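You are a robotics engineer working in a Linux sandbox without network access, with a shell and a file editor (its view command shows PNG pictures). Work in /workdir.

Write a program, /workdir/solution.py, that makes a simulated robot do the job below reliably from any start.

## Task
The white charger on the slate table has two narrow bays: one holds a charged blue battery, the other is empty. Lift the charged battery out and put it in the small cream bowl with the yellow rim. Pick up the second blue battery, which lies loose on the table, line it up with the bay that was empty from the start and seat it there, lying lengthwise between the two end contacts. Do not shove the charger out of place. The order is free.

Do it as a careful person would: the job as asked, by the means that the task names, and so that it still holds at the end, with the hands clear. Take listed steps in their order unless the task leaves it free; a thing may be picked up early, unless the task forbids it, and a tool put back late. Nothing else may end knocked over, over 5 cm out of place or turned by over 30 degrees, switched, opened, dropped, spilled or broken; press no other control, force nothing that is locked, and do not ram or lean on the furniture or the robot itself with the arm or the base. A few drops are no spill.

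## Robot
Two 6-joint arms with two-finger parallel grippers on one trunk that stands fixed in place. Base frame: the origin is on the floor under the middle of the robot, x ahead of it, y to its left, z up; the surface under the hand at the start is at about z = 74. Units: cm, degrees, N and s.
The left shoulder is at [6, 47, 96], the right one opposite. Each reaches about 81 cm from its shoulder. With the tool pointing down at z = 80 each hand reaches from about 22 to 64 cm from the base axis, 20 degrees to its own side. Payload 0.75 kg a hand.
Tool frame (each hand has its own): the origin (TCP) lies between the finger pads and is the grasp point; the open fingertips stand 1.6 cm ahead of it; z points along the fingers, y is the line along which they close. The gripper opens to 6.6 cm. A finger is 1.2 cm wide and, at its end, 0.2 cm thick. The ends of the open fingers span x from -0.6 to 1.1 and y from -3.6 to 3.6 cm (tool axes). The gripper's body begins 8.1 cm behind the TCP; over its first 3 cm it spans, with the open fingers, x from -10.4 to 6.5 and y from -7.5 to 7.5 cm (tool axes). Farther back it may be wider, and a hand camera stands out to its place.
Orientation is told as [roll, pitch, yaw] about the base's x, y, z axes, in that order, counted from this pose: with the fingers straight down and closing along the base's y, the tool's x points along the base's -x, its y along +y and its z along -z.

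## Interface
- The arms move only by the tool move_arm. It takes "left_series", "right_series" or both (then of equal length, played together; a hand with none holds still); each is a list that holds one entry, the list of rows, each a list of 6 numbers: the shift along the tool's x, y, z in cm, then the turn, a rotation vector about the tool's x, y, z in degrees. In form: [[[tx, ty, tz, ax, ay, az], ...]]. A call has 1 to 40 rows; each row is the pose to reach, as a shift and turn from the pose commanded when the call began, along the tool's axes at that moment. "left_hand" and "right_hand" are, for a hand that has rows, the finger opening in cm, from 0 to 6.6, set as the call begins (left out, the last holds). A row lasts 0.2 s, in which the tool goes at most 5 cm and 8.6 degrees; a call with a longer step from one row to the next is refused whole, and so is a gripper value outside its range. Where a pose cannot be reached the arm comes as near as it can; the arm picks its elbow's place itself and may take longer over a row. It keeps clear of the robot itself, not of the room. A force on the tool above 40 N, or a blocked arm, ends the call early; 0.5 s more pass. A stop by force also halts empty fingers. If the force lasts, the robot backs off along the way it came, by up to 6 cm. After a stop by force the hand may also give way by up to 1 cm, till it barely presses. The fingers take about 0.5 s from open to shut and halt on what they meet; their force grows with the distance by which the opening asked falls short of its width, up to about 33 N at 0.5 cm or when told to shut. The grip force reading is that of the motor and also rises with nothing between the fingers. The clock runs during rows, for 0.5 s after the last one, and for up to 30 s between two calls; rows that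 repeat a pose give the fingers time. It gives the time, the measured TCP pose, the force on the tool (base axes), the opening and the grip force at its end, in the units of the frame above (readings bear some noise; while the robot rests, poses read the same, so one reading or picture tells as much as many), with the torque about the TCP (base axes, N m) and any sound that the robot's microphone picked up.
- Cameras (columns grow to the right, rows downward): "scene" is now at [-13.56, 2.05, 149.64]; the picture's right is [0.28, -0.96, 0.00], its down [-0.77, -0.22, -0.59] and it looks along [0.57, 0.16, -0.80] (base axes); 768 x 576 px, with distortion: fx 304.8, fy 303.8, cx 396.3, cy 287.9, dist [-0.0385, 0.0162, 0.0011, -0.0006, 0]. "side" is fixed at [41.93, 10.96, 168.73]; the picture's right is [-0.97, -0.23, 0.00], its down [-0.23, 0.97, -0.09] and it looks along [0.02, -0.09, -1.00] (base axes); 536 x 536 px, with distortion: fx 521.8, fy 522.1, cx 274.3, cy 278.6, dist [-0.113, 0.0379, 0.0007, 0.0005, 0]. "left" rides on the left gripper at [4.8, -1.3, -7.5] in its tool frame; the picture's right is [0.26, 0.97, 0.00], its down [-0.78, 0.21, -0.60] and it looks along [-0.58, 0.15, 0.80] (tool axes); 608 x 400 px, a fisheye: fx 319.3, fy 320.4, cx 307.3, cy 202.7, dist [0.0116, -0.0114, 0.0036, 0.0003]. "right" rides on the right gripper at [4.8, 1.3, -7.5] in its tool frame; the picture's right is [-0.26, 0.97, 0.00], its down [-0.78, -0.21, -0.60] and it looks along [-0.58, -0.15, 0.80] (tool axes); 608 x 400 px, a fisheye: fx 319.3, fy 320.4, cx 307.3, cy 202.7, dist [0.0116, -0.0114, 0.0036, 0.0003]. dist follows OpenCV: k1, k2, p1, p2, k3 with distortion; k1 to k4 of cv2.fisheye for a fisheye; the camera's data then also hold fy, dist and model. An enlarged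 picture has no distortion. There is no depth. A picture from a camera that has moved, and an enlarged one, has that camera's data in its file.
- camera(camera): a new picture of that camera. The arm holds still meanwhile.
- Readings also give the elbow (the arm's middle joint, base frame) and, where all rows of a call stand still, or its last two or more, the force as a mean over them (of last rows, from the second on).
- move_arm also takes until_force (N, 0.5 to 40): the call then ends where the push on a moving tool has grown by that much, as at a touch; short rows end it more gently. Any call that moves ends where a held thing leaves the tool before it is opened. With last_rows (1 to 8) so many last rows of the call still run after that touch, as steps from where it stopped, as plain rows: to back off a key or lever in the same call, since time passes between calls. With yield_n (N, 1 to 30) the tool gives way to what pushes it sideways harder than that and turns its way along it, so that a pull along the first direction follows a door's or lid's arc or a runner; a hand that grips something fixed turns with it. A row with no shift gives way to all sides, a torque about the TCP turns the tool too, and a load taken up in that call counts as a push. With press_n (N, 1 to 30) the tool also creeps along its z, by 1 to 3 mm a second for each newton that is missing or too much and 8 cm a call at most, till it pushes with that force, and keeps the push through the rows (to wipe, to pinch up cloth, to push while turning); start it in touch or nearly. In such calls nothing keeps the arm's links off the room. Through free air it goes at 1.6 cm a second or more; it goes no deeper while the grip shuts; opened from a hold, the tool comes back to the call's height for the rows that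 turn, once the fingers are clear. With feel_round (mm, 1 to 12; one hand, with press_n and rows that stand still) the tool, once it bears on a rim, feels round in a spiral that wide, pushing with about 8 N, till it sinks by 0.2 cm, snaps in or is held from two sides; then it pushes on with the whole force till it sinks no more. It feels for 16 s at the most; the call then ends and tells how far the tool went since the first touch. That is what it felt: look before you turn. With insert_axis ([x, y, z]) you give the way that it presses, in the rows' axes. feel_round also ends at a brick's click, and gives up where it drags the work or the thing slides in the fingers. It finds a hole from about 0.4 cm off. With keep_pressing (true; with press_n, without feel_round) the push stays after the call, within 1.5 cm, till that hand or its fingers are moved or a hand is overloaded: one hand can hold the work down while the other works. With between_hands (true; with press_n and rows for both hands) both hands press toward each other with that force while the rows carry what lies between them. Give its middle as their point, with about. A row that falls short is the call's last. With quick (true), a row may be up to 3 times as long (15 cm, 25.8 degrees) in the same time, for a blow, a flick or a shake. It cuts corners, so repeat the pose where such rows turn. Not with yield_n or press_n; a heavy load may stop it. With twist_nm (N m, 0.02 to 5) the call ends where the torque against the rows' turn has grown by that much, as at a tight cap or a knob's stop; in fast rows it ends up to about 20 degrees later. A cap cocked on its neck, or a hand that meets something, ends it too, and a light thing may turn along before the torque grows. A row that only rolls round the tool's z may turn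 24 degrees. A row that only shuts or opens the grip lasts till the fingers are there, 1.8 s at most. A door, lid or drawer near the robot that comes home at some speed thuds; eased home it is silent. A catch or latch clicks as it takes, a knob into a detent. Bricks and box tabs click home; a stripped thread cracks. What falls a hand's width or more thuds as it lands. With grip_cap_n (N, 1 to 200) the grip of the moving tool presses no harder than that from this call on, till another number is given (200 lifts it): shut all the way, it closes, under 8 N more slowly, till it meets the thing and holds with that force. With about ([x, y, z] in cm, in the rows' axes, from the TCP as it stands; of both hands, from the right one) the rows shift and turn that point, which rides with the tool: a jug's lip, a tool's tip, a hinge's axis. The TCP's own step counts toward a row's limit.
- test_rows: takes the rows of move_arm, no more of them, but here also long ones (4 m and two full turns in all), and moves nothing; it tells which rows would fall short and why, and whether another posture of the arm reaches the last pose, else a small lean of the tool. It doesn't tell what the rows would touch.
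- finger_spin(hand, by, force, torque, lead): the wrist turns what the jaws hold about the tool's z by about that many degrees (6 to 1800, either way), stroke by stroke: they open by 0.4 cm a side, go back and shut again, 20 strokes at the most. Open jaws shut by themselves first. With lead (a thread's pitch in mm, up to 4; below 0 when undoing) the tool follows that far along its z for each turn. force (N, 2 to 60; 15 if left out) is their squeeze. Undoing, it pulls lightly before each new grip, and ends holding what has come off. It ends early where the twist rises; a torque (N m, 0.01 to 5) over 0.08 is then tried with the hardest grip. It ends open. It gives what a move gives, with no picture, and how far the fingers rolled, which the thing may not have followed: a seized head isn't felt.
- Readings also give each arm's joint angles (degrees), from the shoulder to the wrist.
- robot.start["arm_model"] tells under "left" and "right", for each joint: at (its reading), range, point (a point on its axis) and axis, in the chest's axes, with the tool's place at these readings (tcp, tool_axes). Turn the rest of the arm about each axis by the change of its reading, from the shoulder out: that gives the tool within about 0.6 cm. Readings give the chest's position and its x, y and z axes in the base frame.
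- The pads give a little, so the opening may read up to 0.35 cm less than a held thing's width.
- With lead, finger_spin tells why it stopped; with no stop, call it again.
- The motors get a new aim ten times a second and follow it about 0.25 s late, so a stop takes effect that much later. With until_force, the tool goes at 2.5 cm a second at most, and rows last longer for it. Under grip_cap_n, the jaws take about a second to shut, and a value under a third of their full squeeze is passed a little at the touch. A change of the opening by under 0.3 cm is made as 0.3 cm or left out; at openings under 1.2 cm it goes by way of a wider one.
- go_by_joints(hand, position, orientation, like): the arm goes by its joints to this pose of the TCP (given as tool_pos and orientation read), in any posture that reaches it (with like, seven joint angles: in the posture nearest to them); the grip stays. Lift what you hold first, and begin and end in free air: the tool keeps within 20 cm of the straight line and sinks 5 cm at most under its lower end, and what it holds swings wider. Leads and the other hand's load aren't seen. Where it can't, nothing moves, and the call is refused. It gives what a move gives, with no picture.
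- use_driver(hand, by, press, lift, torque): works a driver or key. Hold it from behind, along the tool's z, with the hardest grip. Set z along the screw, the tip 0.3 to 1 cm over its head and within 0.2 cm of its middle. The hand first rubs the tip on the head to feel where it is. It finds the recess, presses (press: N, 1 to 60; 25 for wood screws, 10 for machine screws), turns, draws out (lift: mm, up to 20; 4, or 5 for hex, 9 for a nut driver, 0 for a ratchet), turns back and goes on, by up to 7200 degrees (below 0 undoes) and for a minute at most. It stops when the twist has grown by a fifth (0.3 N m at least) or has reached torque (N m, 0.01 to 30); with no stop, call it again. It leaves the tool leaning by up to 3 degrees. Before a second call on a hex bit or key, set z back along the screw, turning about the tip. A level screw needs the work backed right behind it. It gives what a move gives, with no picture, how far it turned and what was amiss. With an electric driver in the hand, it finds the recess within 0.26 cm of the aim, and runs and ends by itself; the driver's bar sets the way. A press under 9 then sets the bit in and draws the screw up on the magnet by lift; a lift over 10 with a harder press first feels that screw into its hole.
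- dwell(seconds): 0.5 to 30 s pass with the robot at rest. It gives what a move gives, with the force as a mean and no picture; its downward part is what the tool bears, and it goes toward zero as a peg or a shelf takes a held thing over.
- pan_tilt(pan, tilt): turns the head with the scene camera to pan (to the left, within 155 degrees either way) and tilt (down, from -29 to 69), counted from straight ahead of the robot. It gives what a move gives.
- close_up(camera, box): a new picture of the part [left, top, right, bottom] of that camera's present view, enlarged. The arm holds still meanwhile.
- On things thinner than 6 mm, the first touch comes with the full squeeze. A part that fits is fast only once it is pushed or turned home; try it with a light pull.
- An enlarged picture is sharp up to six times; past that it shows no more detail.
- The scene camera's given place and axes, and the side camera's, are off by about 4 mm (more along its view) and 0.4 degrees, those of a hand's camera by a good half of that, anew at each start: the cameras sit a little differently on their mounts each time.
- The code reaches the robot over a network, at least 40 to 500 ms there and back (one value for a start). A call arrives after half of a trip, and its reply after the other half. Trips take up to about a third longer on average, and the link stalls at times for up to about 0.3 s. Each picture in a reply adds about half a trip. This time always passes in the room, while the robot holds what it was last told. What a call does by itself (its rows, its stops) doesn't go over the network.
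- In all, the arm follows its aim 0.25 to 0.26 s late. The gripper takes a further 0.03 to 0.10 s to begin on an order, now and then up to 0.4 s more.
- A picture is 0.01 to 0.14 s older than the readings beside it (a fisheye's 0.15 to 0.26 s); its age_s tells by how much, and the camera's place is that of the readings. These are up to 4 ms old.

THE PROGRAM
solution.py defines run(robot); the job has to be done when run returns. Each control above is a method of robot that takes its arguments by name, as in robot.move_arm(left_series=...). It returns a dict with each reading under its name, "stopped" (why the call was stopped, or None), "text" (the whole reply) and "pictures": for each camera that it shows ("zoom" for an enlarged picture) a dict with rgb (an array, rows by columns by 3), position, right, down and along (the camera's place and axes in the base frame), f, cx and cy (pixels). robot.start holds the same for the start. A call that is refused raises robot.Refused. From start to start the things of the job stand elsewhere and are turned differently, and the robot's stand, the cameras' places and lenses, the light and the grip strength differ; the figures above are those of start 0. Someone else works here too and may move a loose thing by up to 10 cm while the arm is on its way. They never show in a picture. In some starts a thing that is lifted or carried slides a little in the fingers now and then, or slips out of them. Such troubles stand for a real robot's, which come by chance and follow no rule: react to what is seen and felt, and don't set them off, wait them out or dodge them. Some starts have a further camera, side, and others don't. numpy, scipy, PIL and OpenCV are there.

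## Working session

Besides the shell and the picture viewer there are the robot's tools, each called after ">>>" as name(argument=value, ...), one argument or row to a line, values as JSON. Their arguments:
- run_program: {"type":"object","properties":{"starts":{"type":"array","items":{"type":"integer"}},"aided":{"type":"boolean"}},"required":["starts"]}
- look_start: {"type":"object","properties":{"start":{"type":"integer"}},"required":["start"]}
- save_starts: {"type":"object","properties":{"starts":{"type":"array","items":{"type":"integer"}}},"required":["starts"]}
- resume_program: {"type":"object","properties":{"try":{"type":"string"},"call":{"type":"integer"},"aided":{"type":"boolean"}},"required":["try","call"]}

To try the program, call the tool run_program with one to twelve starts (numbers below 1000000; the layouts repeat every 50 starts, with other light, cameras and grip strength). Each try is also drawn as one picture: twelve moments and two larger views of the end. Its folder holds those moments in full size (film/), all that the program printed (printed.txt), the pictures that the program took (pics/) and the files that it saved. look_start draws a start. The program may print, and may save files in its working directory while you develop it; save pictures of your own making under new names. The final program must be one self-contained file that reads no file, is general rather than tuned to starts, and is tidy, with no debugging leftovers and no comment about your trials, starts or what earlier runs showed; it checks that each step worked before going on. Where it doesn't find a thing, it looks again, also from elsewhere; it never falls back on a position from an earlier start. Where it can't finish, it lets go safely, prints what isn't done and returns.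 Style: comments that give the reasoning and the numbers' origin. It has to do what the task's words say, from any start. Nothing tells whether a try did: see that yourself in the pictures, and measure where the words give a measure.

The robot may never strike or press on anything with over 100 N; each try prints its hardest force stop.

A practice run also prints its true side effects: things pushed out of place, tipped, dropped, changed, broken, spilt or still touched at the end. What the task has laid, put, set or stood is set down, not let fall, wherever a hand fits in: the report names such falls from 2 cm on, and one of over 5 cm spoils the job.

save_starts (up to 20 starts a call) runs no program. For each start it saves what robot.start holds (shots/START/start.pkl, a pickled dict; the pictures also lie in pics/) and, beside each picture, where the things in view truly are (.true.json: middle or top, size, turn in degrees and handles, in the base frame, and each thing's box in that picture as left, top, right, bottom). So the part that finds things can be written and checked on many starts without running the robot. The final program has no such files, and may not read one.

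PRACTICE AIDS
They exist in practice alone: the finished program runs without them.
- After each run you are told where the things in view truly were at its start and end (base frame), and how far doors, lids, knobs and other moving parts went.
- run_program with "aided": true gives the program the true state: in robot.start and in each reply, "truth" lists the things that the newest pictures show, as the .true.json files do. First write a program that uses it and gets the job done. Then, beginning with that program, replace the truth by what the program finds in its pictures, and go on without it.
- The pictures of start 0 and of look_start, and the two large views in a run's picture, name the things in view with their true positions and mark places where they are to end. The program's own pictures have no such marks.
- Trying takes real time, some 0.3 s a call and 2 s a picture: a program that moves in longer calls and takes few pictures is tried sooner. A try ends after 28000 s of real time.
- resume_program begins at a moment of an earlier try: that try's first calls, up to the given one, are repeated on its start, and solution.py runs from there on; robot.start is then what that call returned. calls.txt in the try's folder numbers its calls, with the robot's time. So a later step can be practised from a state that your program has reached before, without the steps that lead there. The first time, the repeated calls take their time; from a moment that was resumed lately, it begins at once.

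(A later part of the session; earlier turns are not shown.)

```bash
cd /workdir && ls && ls runs | tail -20 && sed -n 1,200p runs/029_start231/dev.txt | cut -c1-220
```

```text
dev
lst.py
pics
runs
shots
solution.py
src
start0
027_start4038
027_start6049
028_start20038
028_start21013
028_start22003
028_start23006
028_start24016
028_start25002
028_start26049
028_start27043
028_start28020
028_start29031
028_start30009
028_start31045
029_start205
029_start220
029_start227
029_start231
029_start244
029_start248
  74.3       truth [([46.2, -7.1, 76.7], -90.0, 9), ([44.4, -19.4, 74.7], 27.0, 0)] [('bowl', [45.5, 8.1])]
  74.3       truth [([46.2, -7.1, 76.7], -90.0, 9), ([44.4, -19.4, 74.7], 27.0, 0)] [('bowl', [45.5, 8.1])]
  74.3     fit#3 finger 90/102 [  35.92   35.00  104.29] h179.9 t-0.2 moved [-0.09 -0.24  0.12  0.10 -0.03 -0.18]
  74.3       truth [([46.2, -7.1, 76.7], -90.0, 9), ([44.4, -19.4, 74.7], 27.0, 0)] [('bowl', [45.5, 8.1])]
  74.3     fit#4 finger 102/102 [ 34.99 -36.34 104.70] h-179.3 t0.6 moved [-0.30  0.30  0.46 -0.08  0.03  0.18]
  74.3 SURVEY
  77.1       truth [([46.2, -7.1, 76.7], -90.0, 9), ([44.4, -19.4, 74.7], 27.0, 0)] [('bowl', [45.5, 8.1])]
  77.1     fit#7 charger 195/206 [46.04 -4.59 74.43] h0.4 t2.3 moved [ 1.24 -0.19 -1.57  0.99 -2.29  0.39]
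  77.1     fit#7 charger 141/206 [37.54 -4.41 75.35] h178.7 t-0.6 moved [ 0.44 -0.01 -0.65 -1.44 -0.58 -1.27]
  77.1     fit#7 charger 37/170 [44.26 -6.42 76.07] h-40.4 t3.4 moved [-0.14 -0.42  0.07 -2.00 -2.73  1.58]
  77.1     fit#7 charger 42/170 [38.06 -1.92 75.93] h141.8 t-2.5 moved [-0.61 -1.07 -0.07 -2.08 -1.55  3.79]
  77.1     fit#7 charger 38/170 [44.18 -2.53 75.80] h41.3 t-2.3 moved [ 0.18 -0.13 -0.20 -2.01  1.23 -0.74]
  77.1     fit#7 charger 43/170 [37.97 -7.02 76.08] h-141.2 t-2.4 moved [-0.31  0.54  0.08  1.92 -1.52 -3.17]
  77.1     fit#7 charger 140/206 [37.48 -4.41 75.44] h178.8 t-0.5 moved [ 0.68 -0.01 -0.56 -1.29 -0.52 -1.18]
  77.1     fit#7 charger 195/206 [46.02 -4.58 74.46] h0.4 t2.3 moved [ 1.52 -0.18 -1.54  0.99 -2.27  0.39]
  77.1     bowl#7 [ 45.25   8.75  74.00] h0.0 t0.0
  83.8   travel left to [ 46.50  12.20  93.62] err [ 0.01 -0.03 -0.03  0.21 -0.18 -0.13] q [ 30  25  82  33  59 -74] 
  83.8       truth [([46.2, -7.1, 76.7], -90.0, 9), ([44.4, -19.4, 74.7], 27.0, 0)] [('bowl', [45.5, 8.1]), ('rger', [44.6, -5.0])]
  83.8     fit#9 charger 181/200 [45.21 -5.63 77.01] h1.6 t-0.2 moved [-0.00  1.26  1.01 -1.65  0.19  1.57]
  83.8     fit#9 charger 105/170 [37.49 -5.95 76.96] h-178.4 t0.5 moved [-0.02  0.94  0.96 -1.86  0.44  1.56]
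  83.8     fit#9 charger 22/170 [44.32 -4.71 76.64] h42.7 t0.3 moved [-0.09  0.58  0.64  0.93  0.45  0.69]
  83.8     fit#9 charger 21/156 [ 38.68 -10.33  76.42] h-135.3 t4.7 moved [-0.01  0.12  0.42 -3.67  2.96  2.68]
  83.8     fit#9 charger 105/170 [37.49 -5.95 76.96] h-178.4 t0.5 moved [ 0.28  0.94  0.96 -1.86  0.44  1.56]
  83.8     fit#9 charger 181/200 [45.21 -5.63 77.01] h1.6 t-0.2 moved [ 0.30  1.26  1.01 -1.65  0.19  1.57]
  83.8     fit#9 charger 14/170 [44.30 -8.55 76.28] h-46.2 t2.5 moved [-0.11  0.34  0.28 -2.08 -1.52 -4.16]
  83.8     fit#9 charger 17/170 [38.82 -3.27 76.30] h139.3 t-0.7 moved [ 0.13  0.47  0.30 -4.64  3.11  1.26]
  83.8   correct left by [-0.40  1.14 -1.01  1.65 -0.19 -1.20] off [-0.04  0.12  0.09 -1.60  0.78 -0.44] shift [ 0.05  0.07 -0.04] 
  90.6   travel right to [ 46.74 -21.56  93.84] err [ 0.11 -0.06  0.04 -0.23 -0.27 -0.10] q [ 19  18  92  35  63 -86] 
  90.6       truth [([46.2, -7.1, 76.7], -90.0, 9), ([44.4, -19.4, 74.7], 27.0, 0)] [('bowl', [45.5, 8.1]), ('rger', [44.6, -5.0])]
  90.6     fit#11 charger 196/200 [44.26 -4.80 76.51] h1.1 t-0.6 moved [-0.15 -0.31  0.51  0.89  0.57  1.05]
  90.6     fit#11 charger 115/153 [36.56 -4.92 76.53] h-178.9 t-0.0 moved [-0.15 -0.43  0.53  0.94  0.00  1.09]
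  90.6     fit#11 charger 27/170 [43.34 -5.62 76.42] h-38.2 t4.5 moved [-0.27  0.47  0.42 -2.45 -3.77  3.77]
  90.6     fit#11 charger 23/164 [37.71 -1.20 76.03] h137.2 t-2.0 moved [-0.18 -0.26  0.03 -0.49 -2.26 -0.76]
  90.6     fit#11 charger 115/153 [36.56 -4.92 76.53] h-178.9 t-0.0 moved [ 0.15 -0.43  0.53  0.94  0.00  1.09]
  90.6     fit#11 charger 196/200 [44.26 -4.80 76.51] h1.1 t-0.6 moved [ 0.15 -0.31  0.51  0.89  0.57  1.05]
  90.6     fit#11 charger 26/165 [43.19 -2.22 75.94] h40.7 t-0.1 moved [-0.42  0.27 -0.06 -0.88 -0.60 -1.28]
  90.6     fit#11 charger 22/166 [37.41 -7.27 76.68] h-143.8 t1.4 moved [-0.48  0.37  0.68  0.08  1.85 -5.85]
  90.6   correct right by [ 0.55  0.31 -0.51 -0.89 -0.58 -0.68] off [ 0.35  0.05  0.00 -1.09 -1.01  1.03] shift [-0.07  0.59 -0.01] 
  90.6     cells#9 ['[47.80 -6.49 76.91] h180.0 t0.0 L0.93', '[ 44.49 -14.56  76.91] h120.0 t0.0 L0.90']
  90.6     fit#11 cell2 102/162 [47.74 -6.55 76.63] h-179.7 t-0.1 moved [-0.08  0.19 -0.09 -0.00 -0.10  0.34]
  90.6     fit#11 cell2 123/162 [46.43 -6.56 76.62] h0.5 t-0.1 moved [-0.10  0.18 -0.09 -0.00  0.06  0.47]
  90.6     fit#11 cell2 51/196 [ 44.79 -13.32  77.90] h109.9 t7.3 moved [  0.26  -0.42  -0.01   6.34   3.66 -10.05]
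  90.6     fit#11 cell2 45/196 [ 43.72 -11.90  77.88] h-56.2 t8.2 moved [-0.17 -0.13 -0.04 -7.11 -4.11  3.75]
  90.6     cells#11 ['[47.82 -6.73 76.91] h180.0 t0.0 L0.98']
  90.6     fit#11 cell2 103/162 [47.74 -6.55 76.63] h-179.6 t-0.1 moved [-0.10 -0.03 -0.09 -0.00 -0.10  0.35]
  90.6     fit#11 cell2 123/162 [46.43 -6.56 76.62] h0.5 t-0.1 moved [-0.11 -0.04 -0.09 -0.00  0.06  0.46]
  90.6     cells#7 ['[ 44.06 -18.70  74.72] h112.0 t0.0 L0.90', '[48.25 -6.75 74.72] h0.0 t0.0 L0.79']
  90.6   survey charger [44.81 -4.49 76.00] h0.4 t0.0 bowl [ 45.25   8.75  74.00] h0.0 t0.0 charged [46.43 -6.56 76.62] h0.5 t-0.1 loose [ 44.06 -18.70  74.72] h112.0 t0.0 missing set() (2.5s)
  90.6 CARRY charged
  90.6   plan cost 10.9 right grip axis [-0.97  0.00  0.26] pitch 15 roll 0 
  90.6   plan cost 3.1 right grip axis [-0.97  0.00  0.26] pitch 15 roll 0 
 101.0   travel left to [  36.00   36.00  104.00] err [-0.05  0.10 -0.05  0.05 -0.18  0.04] q [20 -7 99  2 87 20] 
 101.0 PICK charged right [-0.97  0.00  0.26] pitch 15 roll 0 at [46.43 -6.56 76.62] h0.5 t-0.1
 102.3   set_fingers right 1.9 -> 1.9 F 0.0 
 109.9   travel right to [45.04 -6.58 82.43] err [ 0.09  0.11  0.06  0.18 -0.27 -0.23] q [ 49  42  70 -12  60  54] 
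 109.9       truth [([46.2, -7.1, 76.7], -90.0, 9), ([44.4, -19.4, 74.7], 27.0, 0)] [('bowl', [45.5, 8.1]), ('rger', [44.6, -5.0])]
 109.9     fit#15 charger 69/73 [44.95 -4.48 76.07] h0.4 t-0.5 moved [ 0.13  0.01  0.07  0.30  0.46  0.06]
 109.9   correct right by [-0.13 -0.01 -0.07 -0.30 -0.46 -0.06] off [ 0.51  0.10  0.05 -1.78 -1.07  1.54] shift [-0.31  0.63 -0.04] 
 109.9     fit#15 cell 64/84 [46.41 -6.55 76.63] h0.3 t-0.0 moved [-0.02  0.02  0.00 -0.00 -0.01 -0.17]
 109.9     fit#15 cell 64/84 [46.41 -6.55 76.63] h0.3 t-0.0 moved [-0.02  0.02  0.00 -0.00 -0.01 -0.17]
 109.9       truth [([46.2, -7.1, 76.7], -90.0, 9), ([44.4, -19.4, 74.7], 27.0, 0)] [('bowl', [45.5, 8.1]), ('rger', [44.6, -5.0])]
 109.9     bowl#16 [ 45.25   8.75  74.00] h0.0 t0.0
 114.0   move right err [-0.05 -0.06  0.01 -0.26  0.45 -0.26] 
 114.0       truth [([46.2, -7.1, 76.7], -90.0, 9), ([44.4, -19.4, 74.7], 27.0, 0)] [('bowl', [45.5, 8.1]), ('rger', [44.6, -5.0])]
 114.0     fit#18 charger 48/50 [44.77 -4.46 76.00] h0.3 t-0.0 moved [-0.05  0.03  0.00 -0.09  0.04 -0.04]
 114.0   correct right by [ 0.05 -0.03 -0.00  0.09 -0.04  0.04] off [ 0.47  0.11  0.06 -1.74 -1.18  1.47] shift [-0.30  0.58 -0.04] 
 114.0     fit#18 cell 62/84 [46.43 -6.56 76.63] h0.3 t-0.0 moved [ 0.02 -0.02  0.00  0.00 -0.01  0.05]
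 114.0     fit#18 cell 62/84 [46.43 -6.56 76.63] h0.3 t-0.0 moved [ 0.02 -0.02  0.00  0.00 -0.01  0.05]
 116.4   move right err [ 0.05  0.04  0.02  0.23 -0.14  0.03] 
 116.4       truth [([46.2, -7.1, 76.7], -90.0, 9), ([44.4, -19.4, 74.7], 27.0, 0)] [('bowl', [45.5, 8.1]), ('rger', [44.6, -5.0])]
 116.4     fit#20 charger 47/50 [44.78 -4.52 76.01] h0.4 t0.1 moved [-0.03 -0.03  0.01 -0.09 -0.09  0.01]
 116.4   correct right by [ 0.03  0.03 -0.01  0.09  0.09 -0.01] off [ 0.45  0.11  0.05 -1.58 -1.21  1.40] shift [-0.25  0.58 -0.04] 
 116.4     fit#20 cell 56/84 [46.45 -6.64 76.63] h0.4 t-0.0 moved [ 0.02 -0.07  0.00  0.00 -0.01  0.10]
 116.4     fit#20 cell 56/84 [46.45 -6.64 76.63] h0.4 t-0.0 moved [ 0.02 -0.07  0.00  0.00 -0.01  0.10]
 118.4   inch right W err [ 0.00 -0.04  0.00 -0.23  0.10  0.11] dz 1.68 F [12.60 13.00 -1.70] 
 120.7   inch right S err [-0.01 -0.01  0.00 -0.08  0.01  0.17] dz 0.19 F [-7.20 -8.70  5.70] 
 120.7       truth [([46.2, -7.1, 76.7], -90.0, 9), ([44.4, -19.4, 74.7], 27.0, 0)] [('bowl', [45.5, 8.1]), ('rger', [44.6, -5.0])]
 120.7     fit#23 charger 46/47 [44.80 -4.46 75.98] h0.5 t0.0 moved [-0.01  0.03 -0.02  0.01 -0.04  0.10]
 120.7   correct right by [ 0.01 -0.03  0.02 -0.01  0.04 -0.10] off [ 0.43  0.10  0.05 -1.56 -1.14  1.46] shift [-0.24  0.57 -0.04] 
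 120.7     fit#23 cell 54/84 [46.45 -6.62 76.63] h-0.5 t-0.0 moved [-0.00  0.02  0.00 -0.00 -0.01 -0.90]
 120.7     fit#23 cell 54/84 [46.45 -6.62 76.63] h-0.5 t-0.0 moved [-0.00  0.02  0.00 -0.00 -0.01 -0.90]
 122.3   set_fingers right 0 -> 1.27 F 33.1 
 124.8   inch right SW err [-0.04 -0.04  0.05  0.14  0.06 -0.21] dz 0.05 F [ 6.40  7.40 -7.80] 
 124.8       truth [([46.2, -7.2, 78.9], -90.0, 9), ([44.4, -19.4, 74.7], 27.0, 0)] [('bowl', [45.5, 8.1]), ('rger', [44.7, -5.0])]
 124.8     fit#26 charger 46/46 [44.86 -4.50 75.99] h0.4 t-0.1 moved [ 0.04 -0.01 -0.01 -0.02  0.07  0.00]
 124.8   correct right by [-0.04  0.01  0.01  0.02 -0.07 -0.00] off [ 0.46  0.10  0.05 -1.62 -1.19  1.53] shift [-0.30  0.56 -0.04] 
 124.8     fit#26 cell 61/94 [46.37 -6.76 78.83] h-0.3 t-0.1 moved [ 0.03 -0.04 -0.05  0.00 -0.08  0.37]
 124.8     fit#26 cell 61/94 [46.37 -6.76 78.83] h-0.3 t-0.1 moved [ 0.03 -0.04 -0.05  0.00 -0.08  0.37]
 124.8   check_hold held [ 0.18 -0.04  0.02] axis [-0.97 -0.01  0.26] open 1.27 
 124.8 LAY_DOWN charged right
 124.8       truth [([46.2, -7.2, 79.0], -90.0, 9), ([44.4, -19.4, 74.7], 27.0, 0)] [('bowl', [45.5, 8.1]), ('rger', [44.7, -5.0])]
 124.8     bowl#27 [ 45.25   8.75  74.00] h0.0 t0.0
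 130.2   travel right to [34.90 -6.80 78.90] err [-0.06  0.00 -0.01  0.05 -0.09 -0.18] q [ 58  34  91 -16  49  68] 
 133.7   travel right to [ 30.17   0.04  76.58] err [-0.14 -0.03 -0.03  0.13  0.39 -0.49] q [ 67  43  79 -15  54  76] 
 133.7       truth [([29.7, -0.5, 76.5], -90.0, 9), ([44.4, -19.4, 74.7], 27.0, 0)] [('bowl', [45.5, 8.1]), ('rger', [44.7, -5.0])]
 133.7     fit#30 cell 72/98 [ 29.85   0.00  76.50] h0.2 t-0.4 moved [-0.01  0.03  0.01  0.01  0.06  0.70]
 133.7     fit#30 cell 72/98 [ 29.85   0.00  76.50] h0.2 t-0.4 moved [-0.01  0.03  0.01  0.01  0.06  0.70]
 133.7   check_hold held [ 0.19 -0.01  0.00] axis [-0.97  0.00  0.26] open 1.27 
 137.0   move right err [-0.11 -0.01  0.19  0.16  0.11 -0.08] 
 138.9   set_fingers right 2.23 -> 2.27 F 0.1 
 142.7   inch right SW err [-0.05  0.03  0.17  0.38  0.09  0.20] dz 0.17 F [ 3.60  9.40 -7.90] 
 142.7       truth [([29.8, -0.6, 74.7], -91.0, 9), ([44.4, -19.4, 74.7], 27.0, 0)] [('bowl', [45.5, 8.1]), ('rger', [44.7, -5.0])]
 142.7     cells#34 ['[31.22 -0.02 74.70] h180.0 t0.0 L0.98']
 142.7     fit#34 cell 57/98 [31.61 -0.06 74.18] h179.6 t-0.0 moved [ 0.39 -0.04 -0.52 -0.00 -0.00 -0.42]
 142.7     fit#34 cell 57/98 [31.61 -0.06 74.18] h179.6 t-0.0 moved [ 0.39 -0.04 -0.52 -0.00 -0.00 -0.42]
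 142.7     fit#34 cell 87/98 [29.93 -0.02 74.62] h-0.2 t0.0 moved [ 0.01 -0.00 -0.08 -0.00 -0.01 -0.20]
 142.7 CARRY charged
 142.7   plan cost 0.0 left grip axis [-1.00  0.00  0.09] pitch 5 roll 0 
 142.7   plan cost 3.0 left grip axis [-0.98  0.00  0.17] pitch 10 roll 0 
 152.1   travel right to [ 36.00 -36.00 104.00] err [-0.01 -0.04  0.15  0.09 -0.37 -0.12] q [18 -7 98  2 89 17] 
 152.1 PICK charged left [-1.00  0.00  0.09] pitch 5 roll 0 at [29.93 -0.02 74.62] h-0.2 t0.0
 153.2   set_fingers left 2.23 -> 2.17 F 0.0 
 159.1   travel left to [29.46 -0.02 80.19] err [-0.05  0.09 -0.01  0.35 -0.11  0.19] q [65 42 72 -4 63 68] 
 159.1       truth [([29.8, -0.6, 74.7], -91.0, 9), ([44.4, -19.4, 74.7], 27.0, 0)] [('bowl', [45.5, 8.1]), ('rger', [44.7, -5.0])]
 159.1     cells#38 ['[31.26 -0.26 74.62] h180.0 t0.0 L1.00']
 159.1     fit#38 cell 55/98 [31.45 -0.22 74.34] h177.6 t-0.0 moved [ 0.19  0.04 -0.28 -0.00 -0.00 -2.41]
 159.1     fit#38 cell 55/98 [31.45 -0.22 74.34] h177.6 t-0.0 moved [ 0.19  0.04 -0.28 -0.00 -0.00 -2.41]
 159.1     fit#38 cell 76/98 [29.97 -0.22 74.60] h-0.7 t0.0 moved [ 0.02  0.04 -0.03 -0.00 -0.00 -0.71]
 159.1       truth [([29.8, -0.6, 74.7], -91.0, 9), ([44.4, -19.4, 74.7], 27.0, 0)] [('bowl', [45.5, 8.1]), ('rger', [44.7, -5.0])]
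 159.1     bowl#39 None
 163.2   move left err [-0.05  0.03  0.01  0.07  0.13 -0.03] 
 163.2       truth [([29.8, -0.6, 74.7], -91.0, 9), ([44.4, -19.4, 74.7], 27.0, 0)] [('bowl', [45.5, 8.1]), ('rger', [44.7, -5.0])]
 163.2     fit#41 cell 73/98 [29.96 -0.19 74.60] h-0.0 t0.0 moved [-0.02  0.03  0.01 -0.00 -0.01  0.68]
 163.2     fit#41 cell 73/98 [29.96 -0.19 74.60] h-0.0 t0.0 moved [-0.02  0.03  0.01 -0.00 -0.01  0.68]
 165.5   move left err [ 0.07 -0.06  0.08  0.12  0.01  0.03] 
 165.5       truth [([29.8, -0.6, 74.7], -91.0, 9), ([44.4, -19.4, 74.7], 27.0, 0)] [('bowl', [45.5, 8.1]), ('rger', [44.7, -5.0])]
 165.5     fit#43 cell 73/96 [29.93 -0.17 74.66] h0.0 t0.0 moved [-0.03  0.02  0.06 -0.00  0.00  0.05]
 165.5     fit#43 cell 73/96 [29.93 -0.17 74.66] h0.0 t0.0 moved [-0.03  0.02  0.06 -0.00  0.00  0.05]
 168.2   inch left S err [ 0.06 -0.06  0.00  0.05 -0.12 -0.08] dz 0.09 F [-0.60  3.40  4.40] 
 168.2       truth [([29.8, -0.6, 74.7], -91.0, 9), ([44.4, -19.4, 74.7], 27.0, 0)] [('bowl', [45.5, 8.1]), ('rger', [44.7, -5.0])]
 168.2     fit#45 cell 83/98 [29.92 -0.22 74.67] h-0.7 t-0.0 moved [-0.01 -0.05  0.01  0.00  0.02 -0.77]
 168.2     fit#45 cell 83/98 [29.92 -0.22 74.67] h-0.7 t-0.0 moved [-0.01 -0.05  0.01  0.00  0.02 -0.77]
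 169.8   set_fingers left 0 -> 1.27 F 33.0 
 172.5   inch left SW err [-0.05  0.17 -0.21  0.43  0.25  0.22] dz -0.21 F [ 2.20 -4.30 -8.30] 
 172.5       truth [([29.6, -0.5, 76.7], -90.0, 9), ([44.4, -19.4, 74.7], 27.0, 0)] [('bowl', [45.5, 8.1]), ('rger', [44.7, -5.0])]
 172.5     fit#48 cell 80/98 [29.84 -0.09 76.69] h-0.2 t-0.9 moved [-0.01  0.00  0.05  0.01  0.52  0.32]
 172.5     fit#48 cell 80/98 [29.84 -0.09 76.69] h-0.2 t-0.9 moved [-0.01  0.00  0.05  0.01  0.52  0.32]
 172.5   check_hold held [ 0.11  0.00 -0.45] axis [-1.00 -0.01  0.10] open 1.27 
 172.5 PUT_IN_BOWL charged left
 177.9   travel left to [ 45.40   8.75  81.88] err [-0.05  0.01 -0.05 -0.09  0.26 -0.21] q [46 44 64 -2 66 48] 
 177.9       truth [([45.1, 8.2, 82.4], -90.0, 10), ([44.4, -19.4, 74.7], 27.0, 0)] [('bowl', [45.5, 8.1]), ('rger', [44.7, -5.0])]
 177.9     fit#50 cell 73/98 [ 45.21   8.75  82.26] h-0.2 t0.0 moved [ 0.01 -0.01  0.00 -0.00 -0.26  0.04]
 177.9     fit#50 cell 73/98 [ 45.21   8.75  82.26] h-0.2 t-0.0 moved [ 0.00 -0.01  0.00 -0.02 -6.24  0.05]
 177.9   check_hold held [ 0.10 -0.00 -0.45] axis [-1.00 -0.01  0.09] open 1.27 
 177.9     bowl#50 [ 45.50   8.75  74.00] h0.0 t0.0
 186.0   travel left to [ 45.53   8.61  78.88] err [-0.02  0.04 -0.02  0.05  0.04  0.02] q [ 43  47  66   5  62 -38] 
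 186.0       truth [([45.4, 8.3, 79.4], -170.0, 10), ([44.4, -19.4, 74.7], 27.0, 0)] [('bowl', [45.5, 8.1]), ('rger', [44.7, -5.0])]
 186.0     fit#52 cell 62/98 [ 45.49   8.79  79.32] h-79.8 t0.1 moved [ 0.01  0.01  0.02 -0.16 -0.03  0.15]
 186.0     fit#52 cell 62/98 [ 45.49   8.79  79.32] h-79.8 t0.1 moved [ 0.01  0.01  0.02 -0.16 -0.03  0.15]
 186.0   check_hold held [ 0.11  0.00 -0.46] axis [-1.00 -0.00  0.09] open 1.27 
 186.0     bowl#52 [ 45.50   8.75  74.00] h0.0 t0.0
 190.6   travel left to [ 45.57   8.62  74.86] err [ 0.05  0.04  0.10  0.20 -0.21 -0.22] q [ 44  50  67   3  57 -17] 
 191.7   set_fingers left 2.23 -> 2.27 F 0.1 
 195.2   inch left SW err [-0.02  0.12  0.03 -0.10 -0.18 -0.13] dz 0.03 F [10.50 -9.30 -7.90] 
 195.2       truth [([45.5, 8.2, 75.2], -151.0, 9), ([44.4, -19.4, 74.7], 27.0, 0)] [('bowl', [45.5, 8.1]), ('rger', [44.7, -5.0])]
 195.2     cells#56 ['[ 45.66   8.97  75.41] h-68.0 t0.0 L0.82', '[ 42.14   6.21  75.41] h136.0 t0.0 L0.45']
 195.2     fit#56 cell 87/98 [ 45.57   8.73  75.14] h-60.5 t-0.0 moved [-0.08 -0.24 -0.27  0.01  0.00  7.47]
 195.2     fit#56 cell 87/98 [ 45.57   8.73  75.14] h-60.5 t-0.0 moved [-0.08 -0.24 -0.27  0.01  0.00  7.47]
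 195.2     fit#56 cell 41/98 [ 45.94   7.77  75.37] h114.9 t0.0 moved [-0.20  0.01 -0.04  0.00  0.00  2.94]
 195.2 CARRY loose
 195.2   plan cost 0.3 right grip axis [-0.91  0.00  0.42] pitch 25 roll 0 
 195.2   plan cost 3.3 right grip axis [-0.98  0.00  0.17] pitch 10 roll 0 
 203.9   travel left to [  36.00   36.00  104.00] err [ 0.01  0.12 -0.01  0.12  0.01 -0.06] q [20 -7 99  2 88 20] 
 203.9 PICK loose right [-0.91  0.00  0.42] pitch 25 roll 0 at [ 44.06 -18.70  74.72] h112.0 t0.0
 204.8   set_fingers right 2.23 -> 2.27 F 0.0 
 211.9   travel right to [ 44.92 -20.82  79.92] err [-0.06 -0.06  0.02 -0.05 -0.06 -0.14] q [  22   34   92   32   58 -109] 
 211.9       truth [([45.5, 8.2, 75.2], -151.0, 9), ([44.4, -19.4, 74.7], 27.0, 0)] [('bowl', [45.5, 8.1]), ('rger', [44.7, -5.0])]
 211.9     cells#60 ['[ 44.36 -19.29  74.72] h112.0 t0.0 L0.95']
 211.9     fit#60 cell 96/98 [ 44.34 -18.91  74.44] h117.2 t-0.0 moved [-0.02  0.38 -0.28 -0.02 -0.01  5.22]
 211.9     fit#60 cell 96/98 [ 44.34 -18.91  74.44] h117.2 t-0.0 moved [-0.02  0.38 -0.28 -0.02 -0.01  5.22]
 211.9     fit#60 cell 57/98 [ 43.81 -17.94  74.58] h-62.9 t-0.0 moved [-0.06  0.14 -0.13  0.00  0.00  5.14]
 211.9       truth [([45.5, 8.2, 75.2], -151.0, 9), ([44.4, -19.4, 74.7], 27.0, 0)] [('bowl', [45.5, 8.1]), ('rger', [44.7, -5.0])]
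 211.9     bowl#61 [ 45.25   8.75  74.00] h0.0 t0.0
 216.1   move right err [ 0.01 -0.00 -0.00 -0.14  0.11 -0.17] 
 216.1       truth [([45.5, 8.2, 75.2], -151.0, 9), ([44.4, -19.4, 74.7], 27.0, 0)] [('bowl', [45.5, 8.1]), ('rger', [44.7, -5.0])]
 216.1     fit#63 cell 90/91 [ 44.35 -18.89  74.49] h117.1 t-0.0 moved [ 0.01  0.02  0.05 -0.02 -0.01 -0.12]
 216.1     fit#63 cell 90/91 [ 44.35 -18.89  74.49] h117.1 t-0.0 moved [ 0.01  0.02  0.05 -0.02 -0.01 -0.12]
 218.5   move right err [ 0.07  0.07 -0.05  0.09 -0.21  0.56] 
 218.5       truth [([45.5, 8.2, 75.2], -151.0, 9), ([44.4, -19.4, 74.7], 27.0, 0)] [('bowl', [45.5, 8.1]), ('rger', [44.7, -5.0])]
 218.5     fit#65 cell 83/86 [ 44.35 -18.84  74.45] h117.1 t-0.1 moved [ 0.00  0.05 -0.03 -0.02 -0.01  0.03]
 218.5     fit#65 cell 83/86 [ 44.35 -18.84  74.45] h117.1 t-0.1 moved [ 0.00  0.05 -0.03 -0.02 -0.01  0.03]
 221.4   inch right S err [ 0.07 -0.02  0.00  0.11 -0.40  0.50] dz 0.13 F [-0.10 -0.90  4.60] 
 221.4       truth [([45.5, 8.2, 75.2], -151.0, 9), ([44.4, -19.4, 74.7], 27.0, 0)] [('bowl', [45.5, 8.1]), ('rger', [44.7, -5.0])]
 221.4     fit#67 cell 77/98 [ 44.33 -18.81  74.49] h117.2 t-0.1 moved [-0.02  0.03  0.04 -0.00 -0.00  0.03]
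 221.4     fit#67 cell 77/98 [ 44.33 -18.81  74.49] h117.2 t-0.1 moved [ 0.09 -0.19  0.04 -0.00 -0.00  0.03]
 223.0   set_fingers right 0 -> 1.25 F 33.0 
 225.7   inch right SW err [ 0.06 -0.06  0.04 -0.17 -0.10 -0.18] dz 0.04 F [ 9.20  5.60 -8.40] 
 225.7       truth [([45.5, 8.2, 75.2], -151.0, 9), ([44.5, -19.3, 76.9], 27.0, 1)] [('bowl', [45.5, 8.1]), ('rger', [44.7, -5.0])]
 225.7     fit#70 cell 78/98 [ 44.49 -18.81  76.72] h117.4 t-0.1 moved [ 0.03  0.01  0.06  0.08  0.04  0.37]
 225.7     fit#70 cell 77/98 [ 44.49 -18.81  76.72] h117.4 t-0.1 moved [ 0.14 -0.22  0.06  0.09  0.05  0.37]
 225.7   check_hold held [ 0.05 -0.03 -0.31] axis [-0.91 -0.00  0.42] open 1.25 
 225.7 SEAT loose right
 229.5   travel right to [ 34.70 -18.74  76.46] err [ 0.10 -0.00 -0.08 -0.04 -0.28  0.20] q [  31   29  112   39   44 -117] 
 245.6   travel right to [34.87 -2.33 79.16] err [ 0.03  0.08 -0.07  0.23  0.23 -0.06] q [ 65  39  84 -28  50  81] 
 250.1   travel right to [46.52 -2.25 79.16] err [-0.13 -0.06 -0.01  0.13  0.06 -0.33] q [ 54  50  63 -23  56  65] 
 256.0   travel left to [ 46.50  12.20  93.62] err [ 0.08  0.02  0.02  0.22 -0.08  0.23] q [ 30  25  82  34  58 -73] 
 256.0       truth [([45.5, 8.2, 75.2], -151.0, 9), ([46.1, -2.8, 79.3], -90.0, 9)] [('bowl', [45.5, 8.1]), ('rger', [44.7, -5.0])]
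 256.0     fit#76 charger 137/152 [44.85 -4.44 75.95] h0.5 t-0.1 moved [ 0.04  0.05 -0.05 -0.46  0.12  0.16]
 256.0   correct left by [-0.04 -0.05  0.05  0.46 -0.12 -0.16] off [ 0.10 -0.03 -0.03 -2.22  1.04 -0.08] shift [ 0.09 -0.18  0.06] 
 256.0       truth [([45.5, 8.2, 75.2], -151.0, 9), ([46.1, -2.8, 79.3], -90.0, 9)] [('bowl', [45.5, 8.1]), ('rger', [44.7, -5.0])]
```

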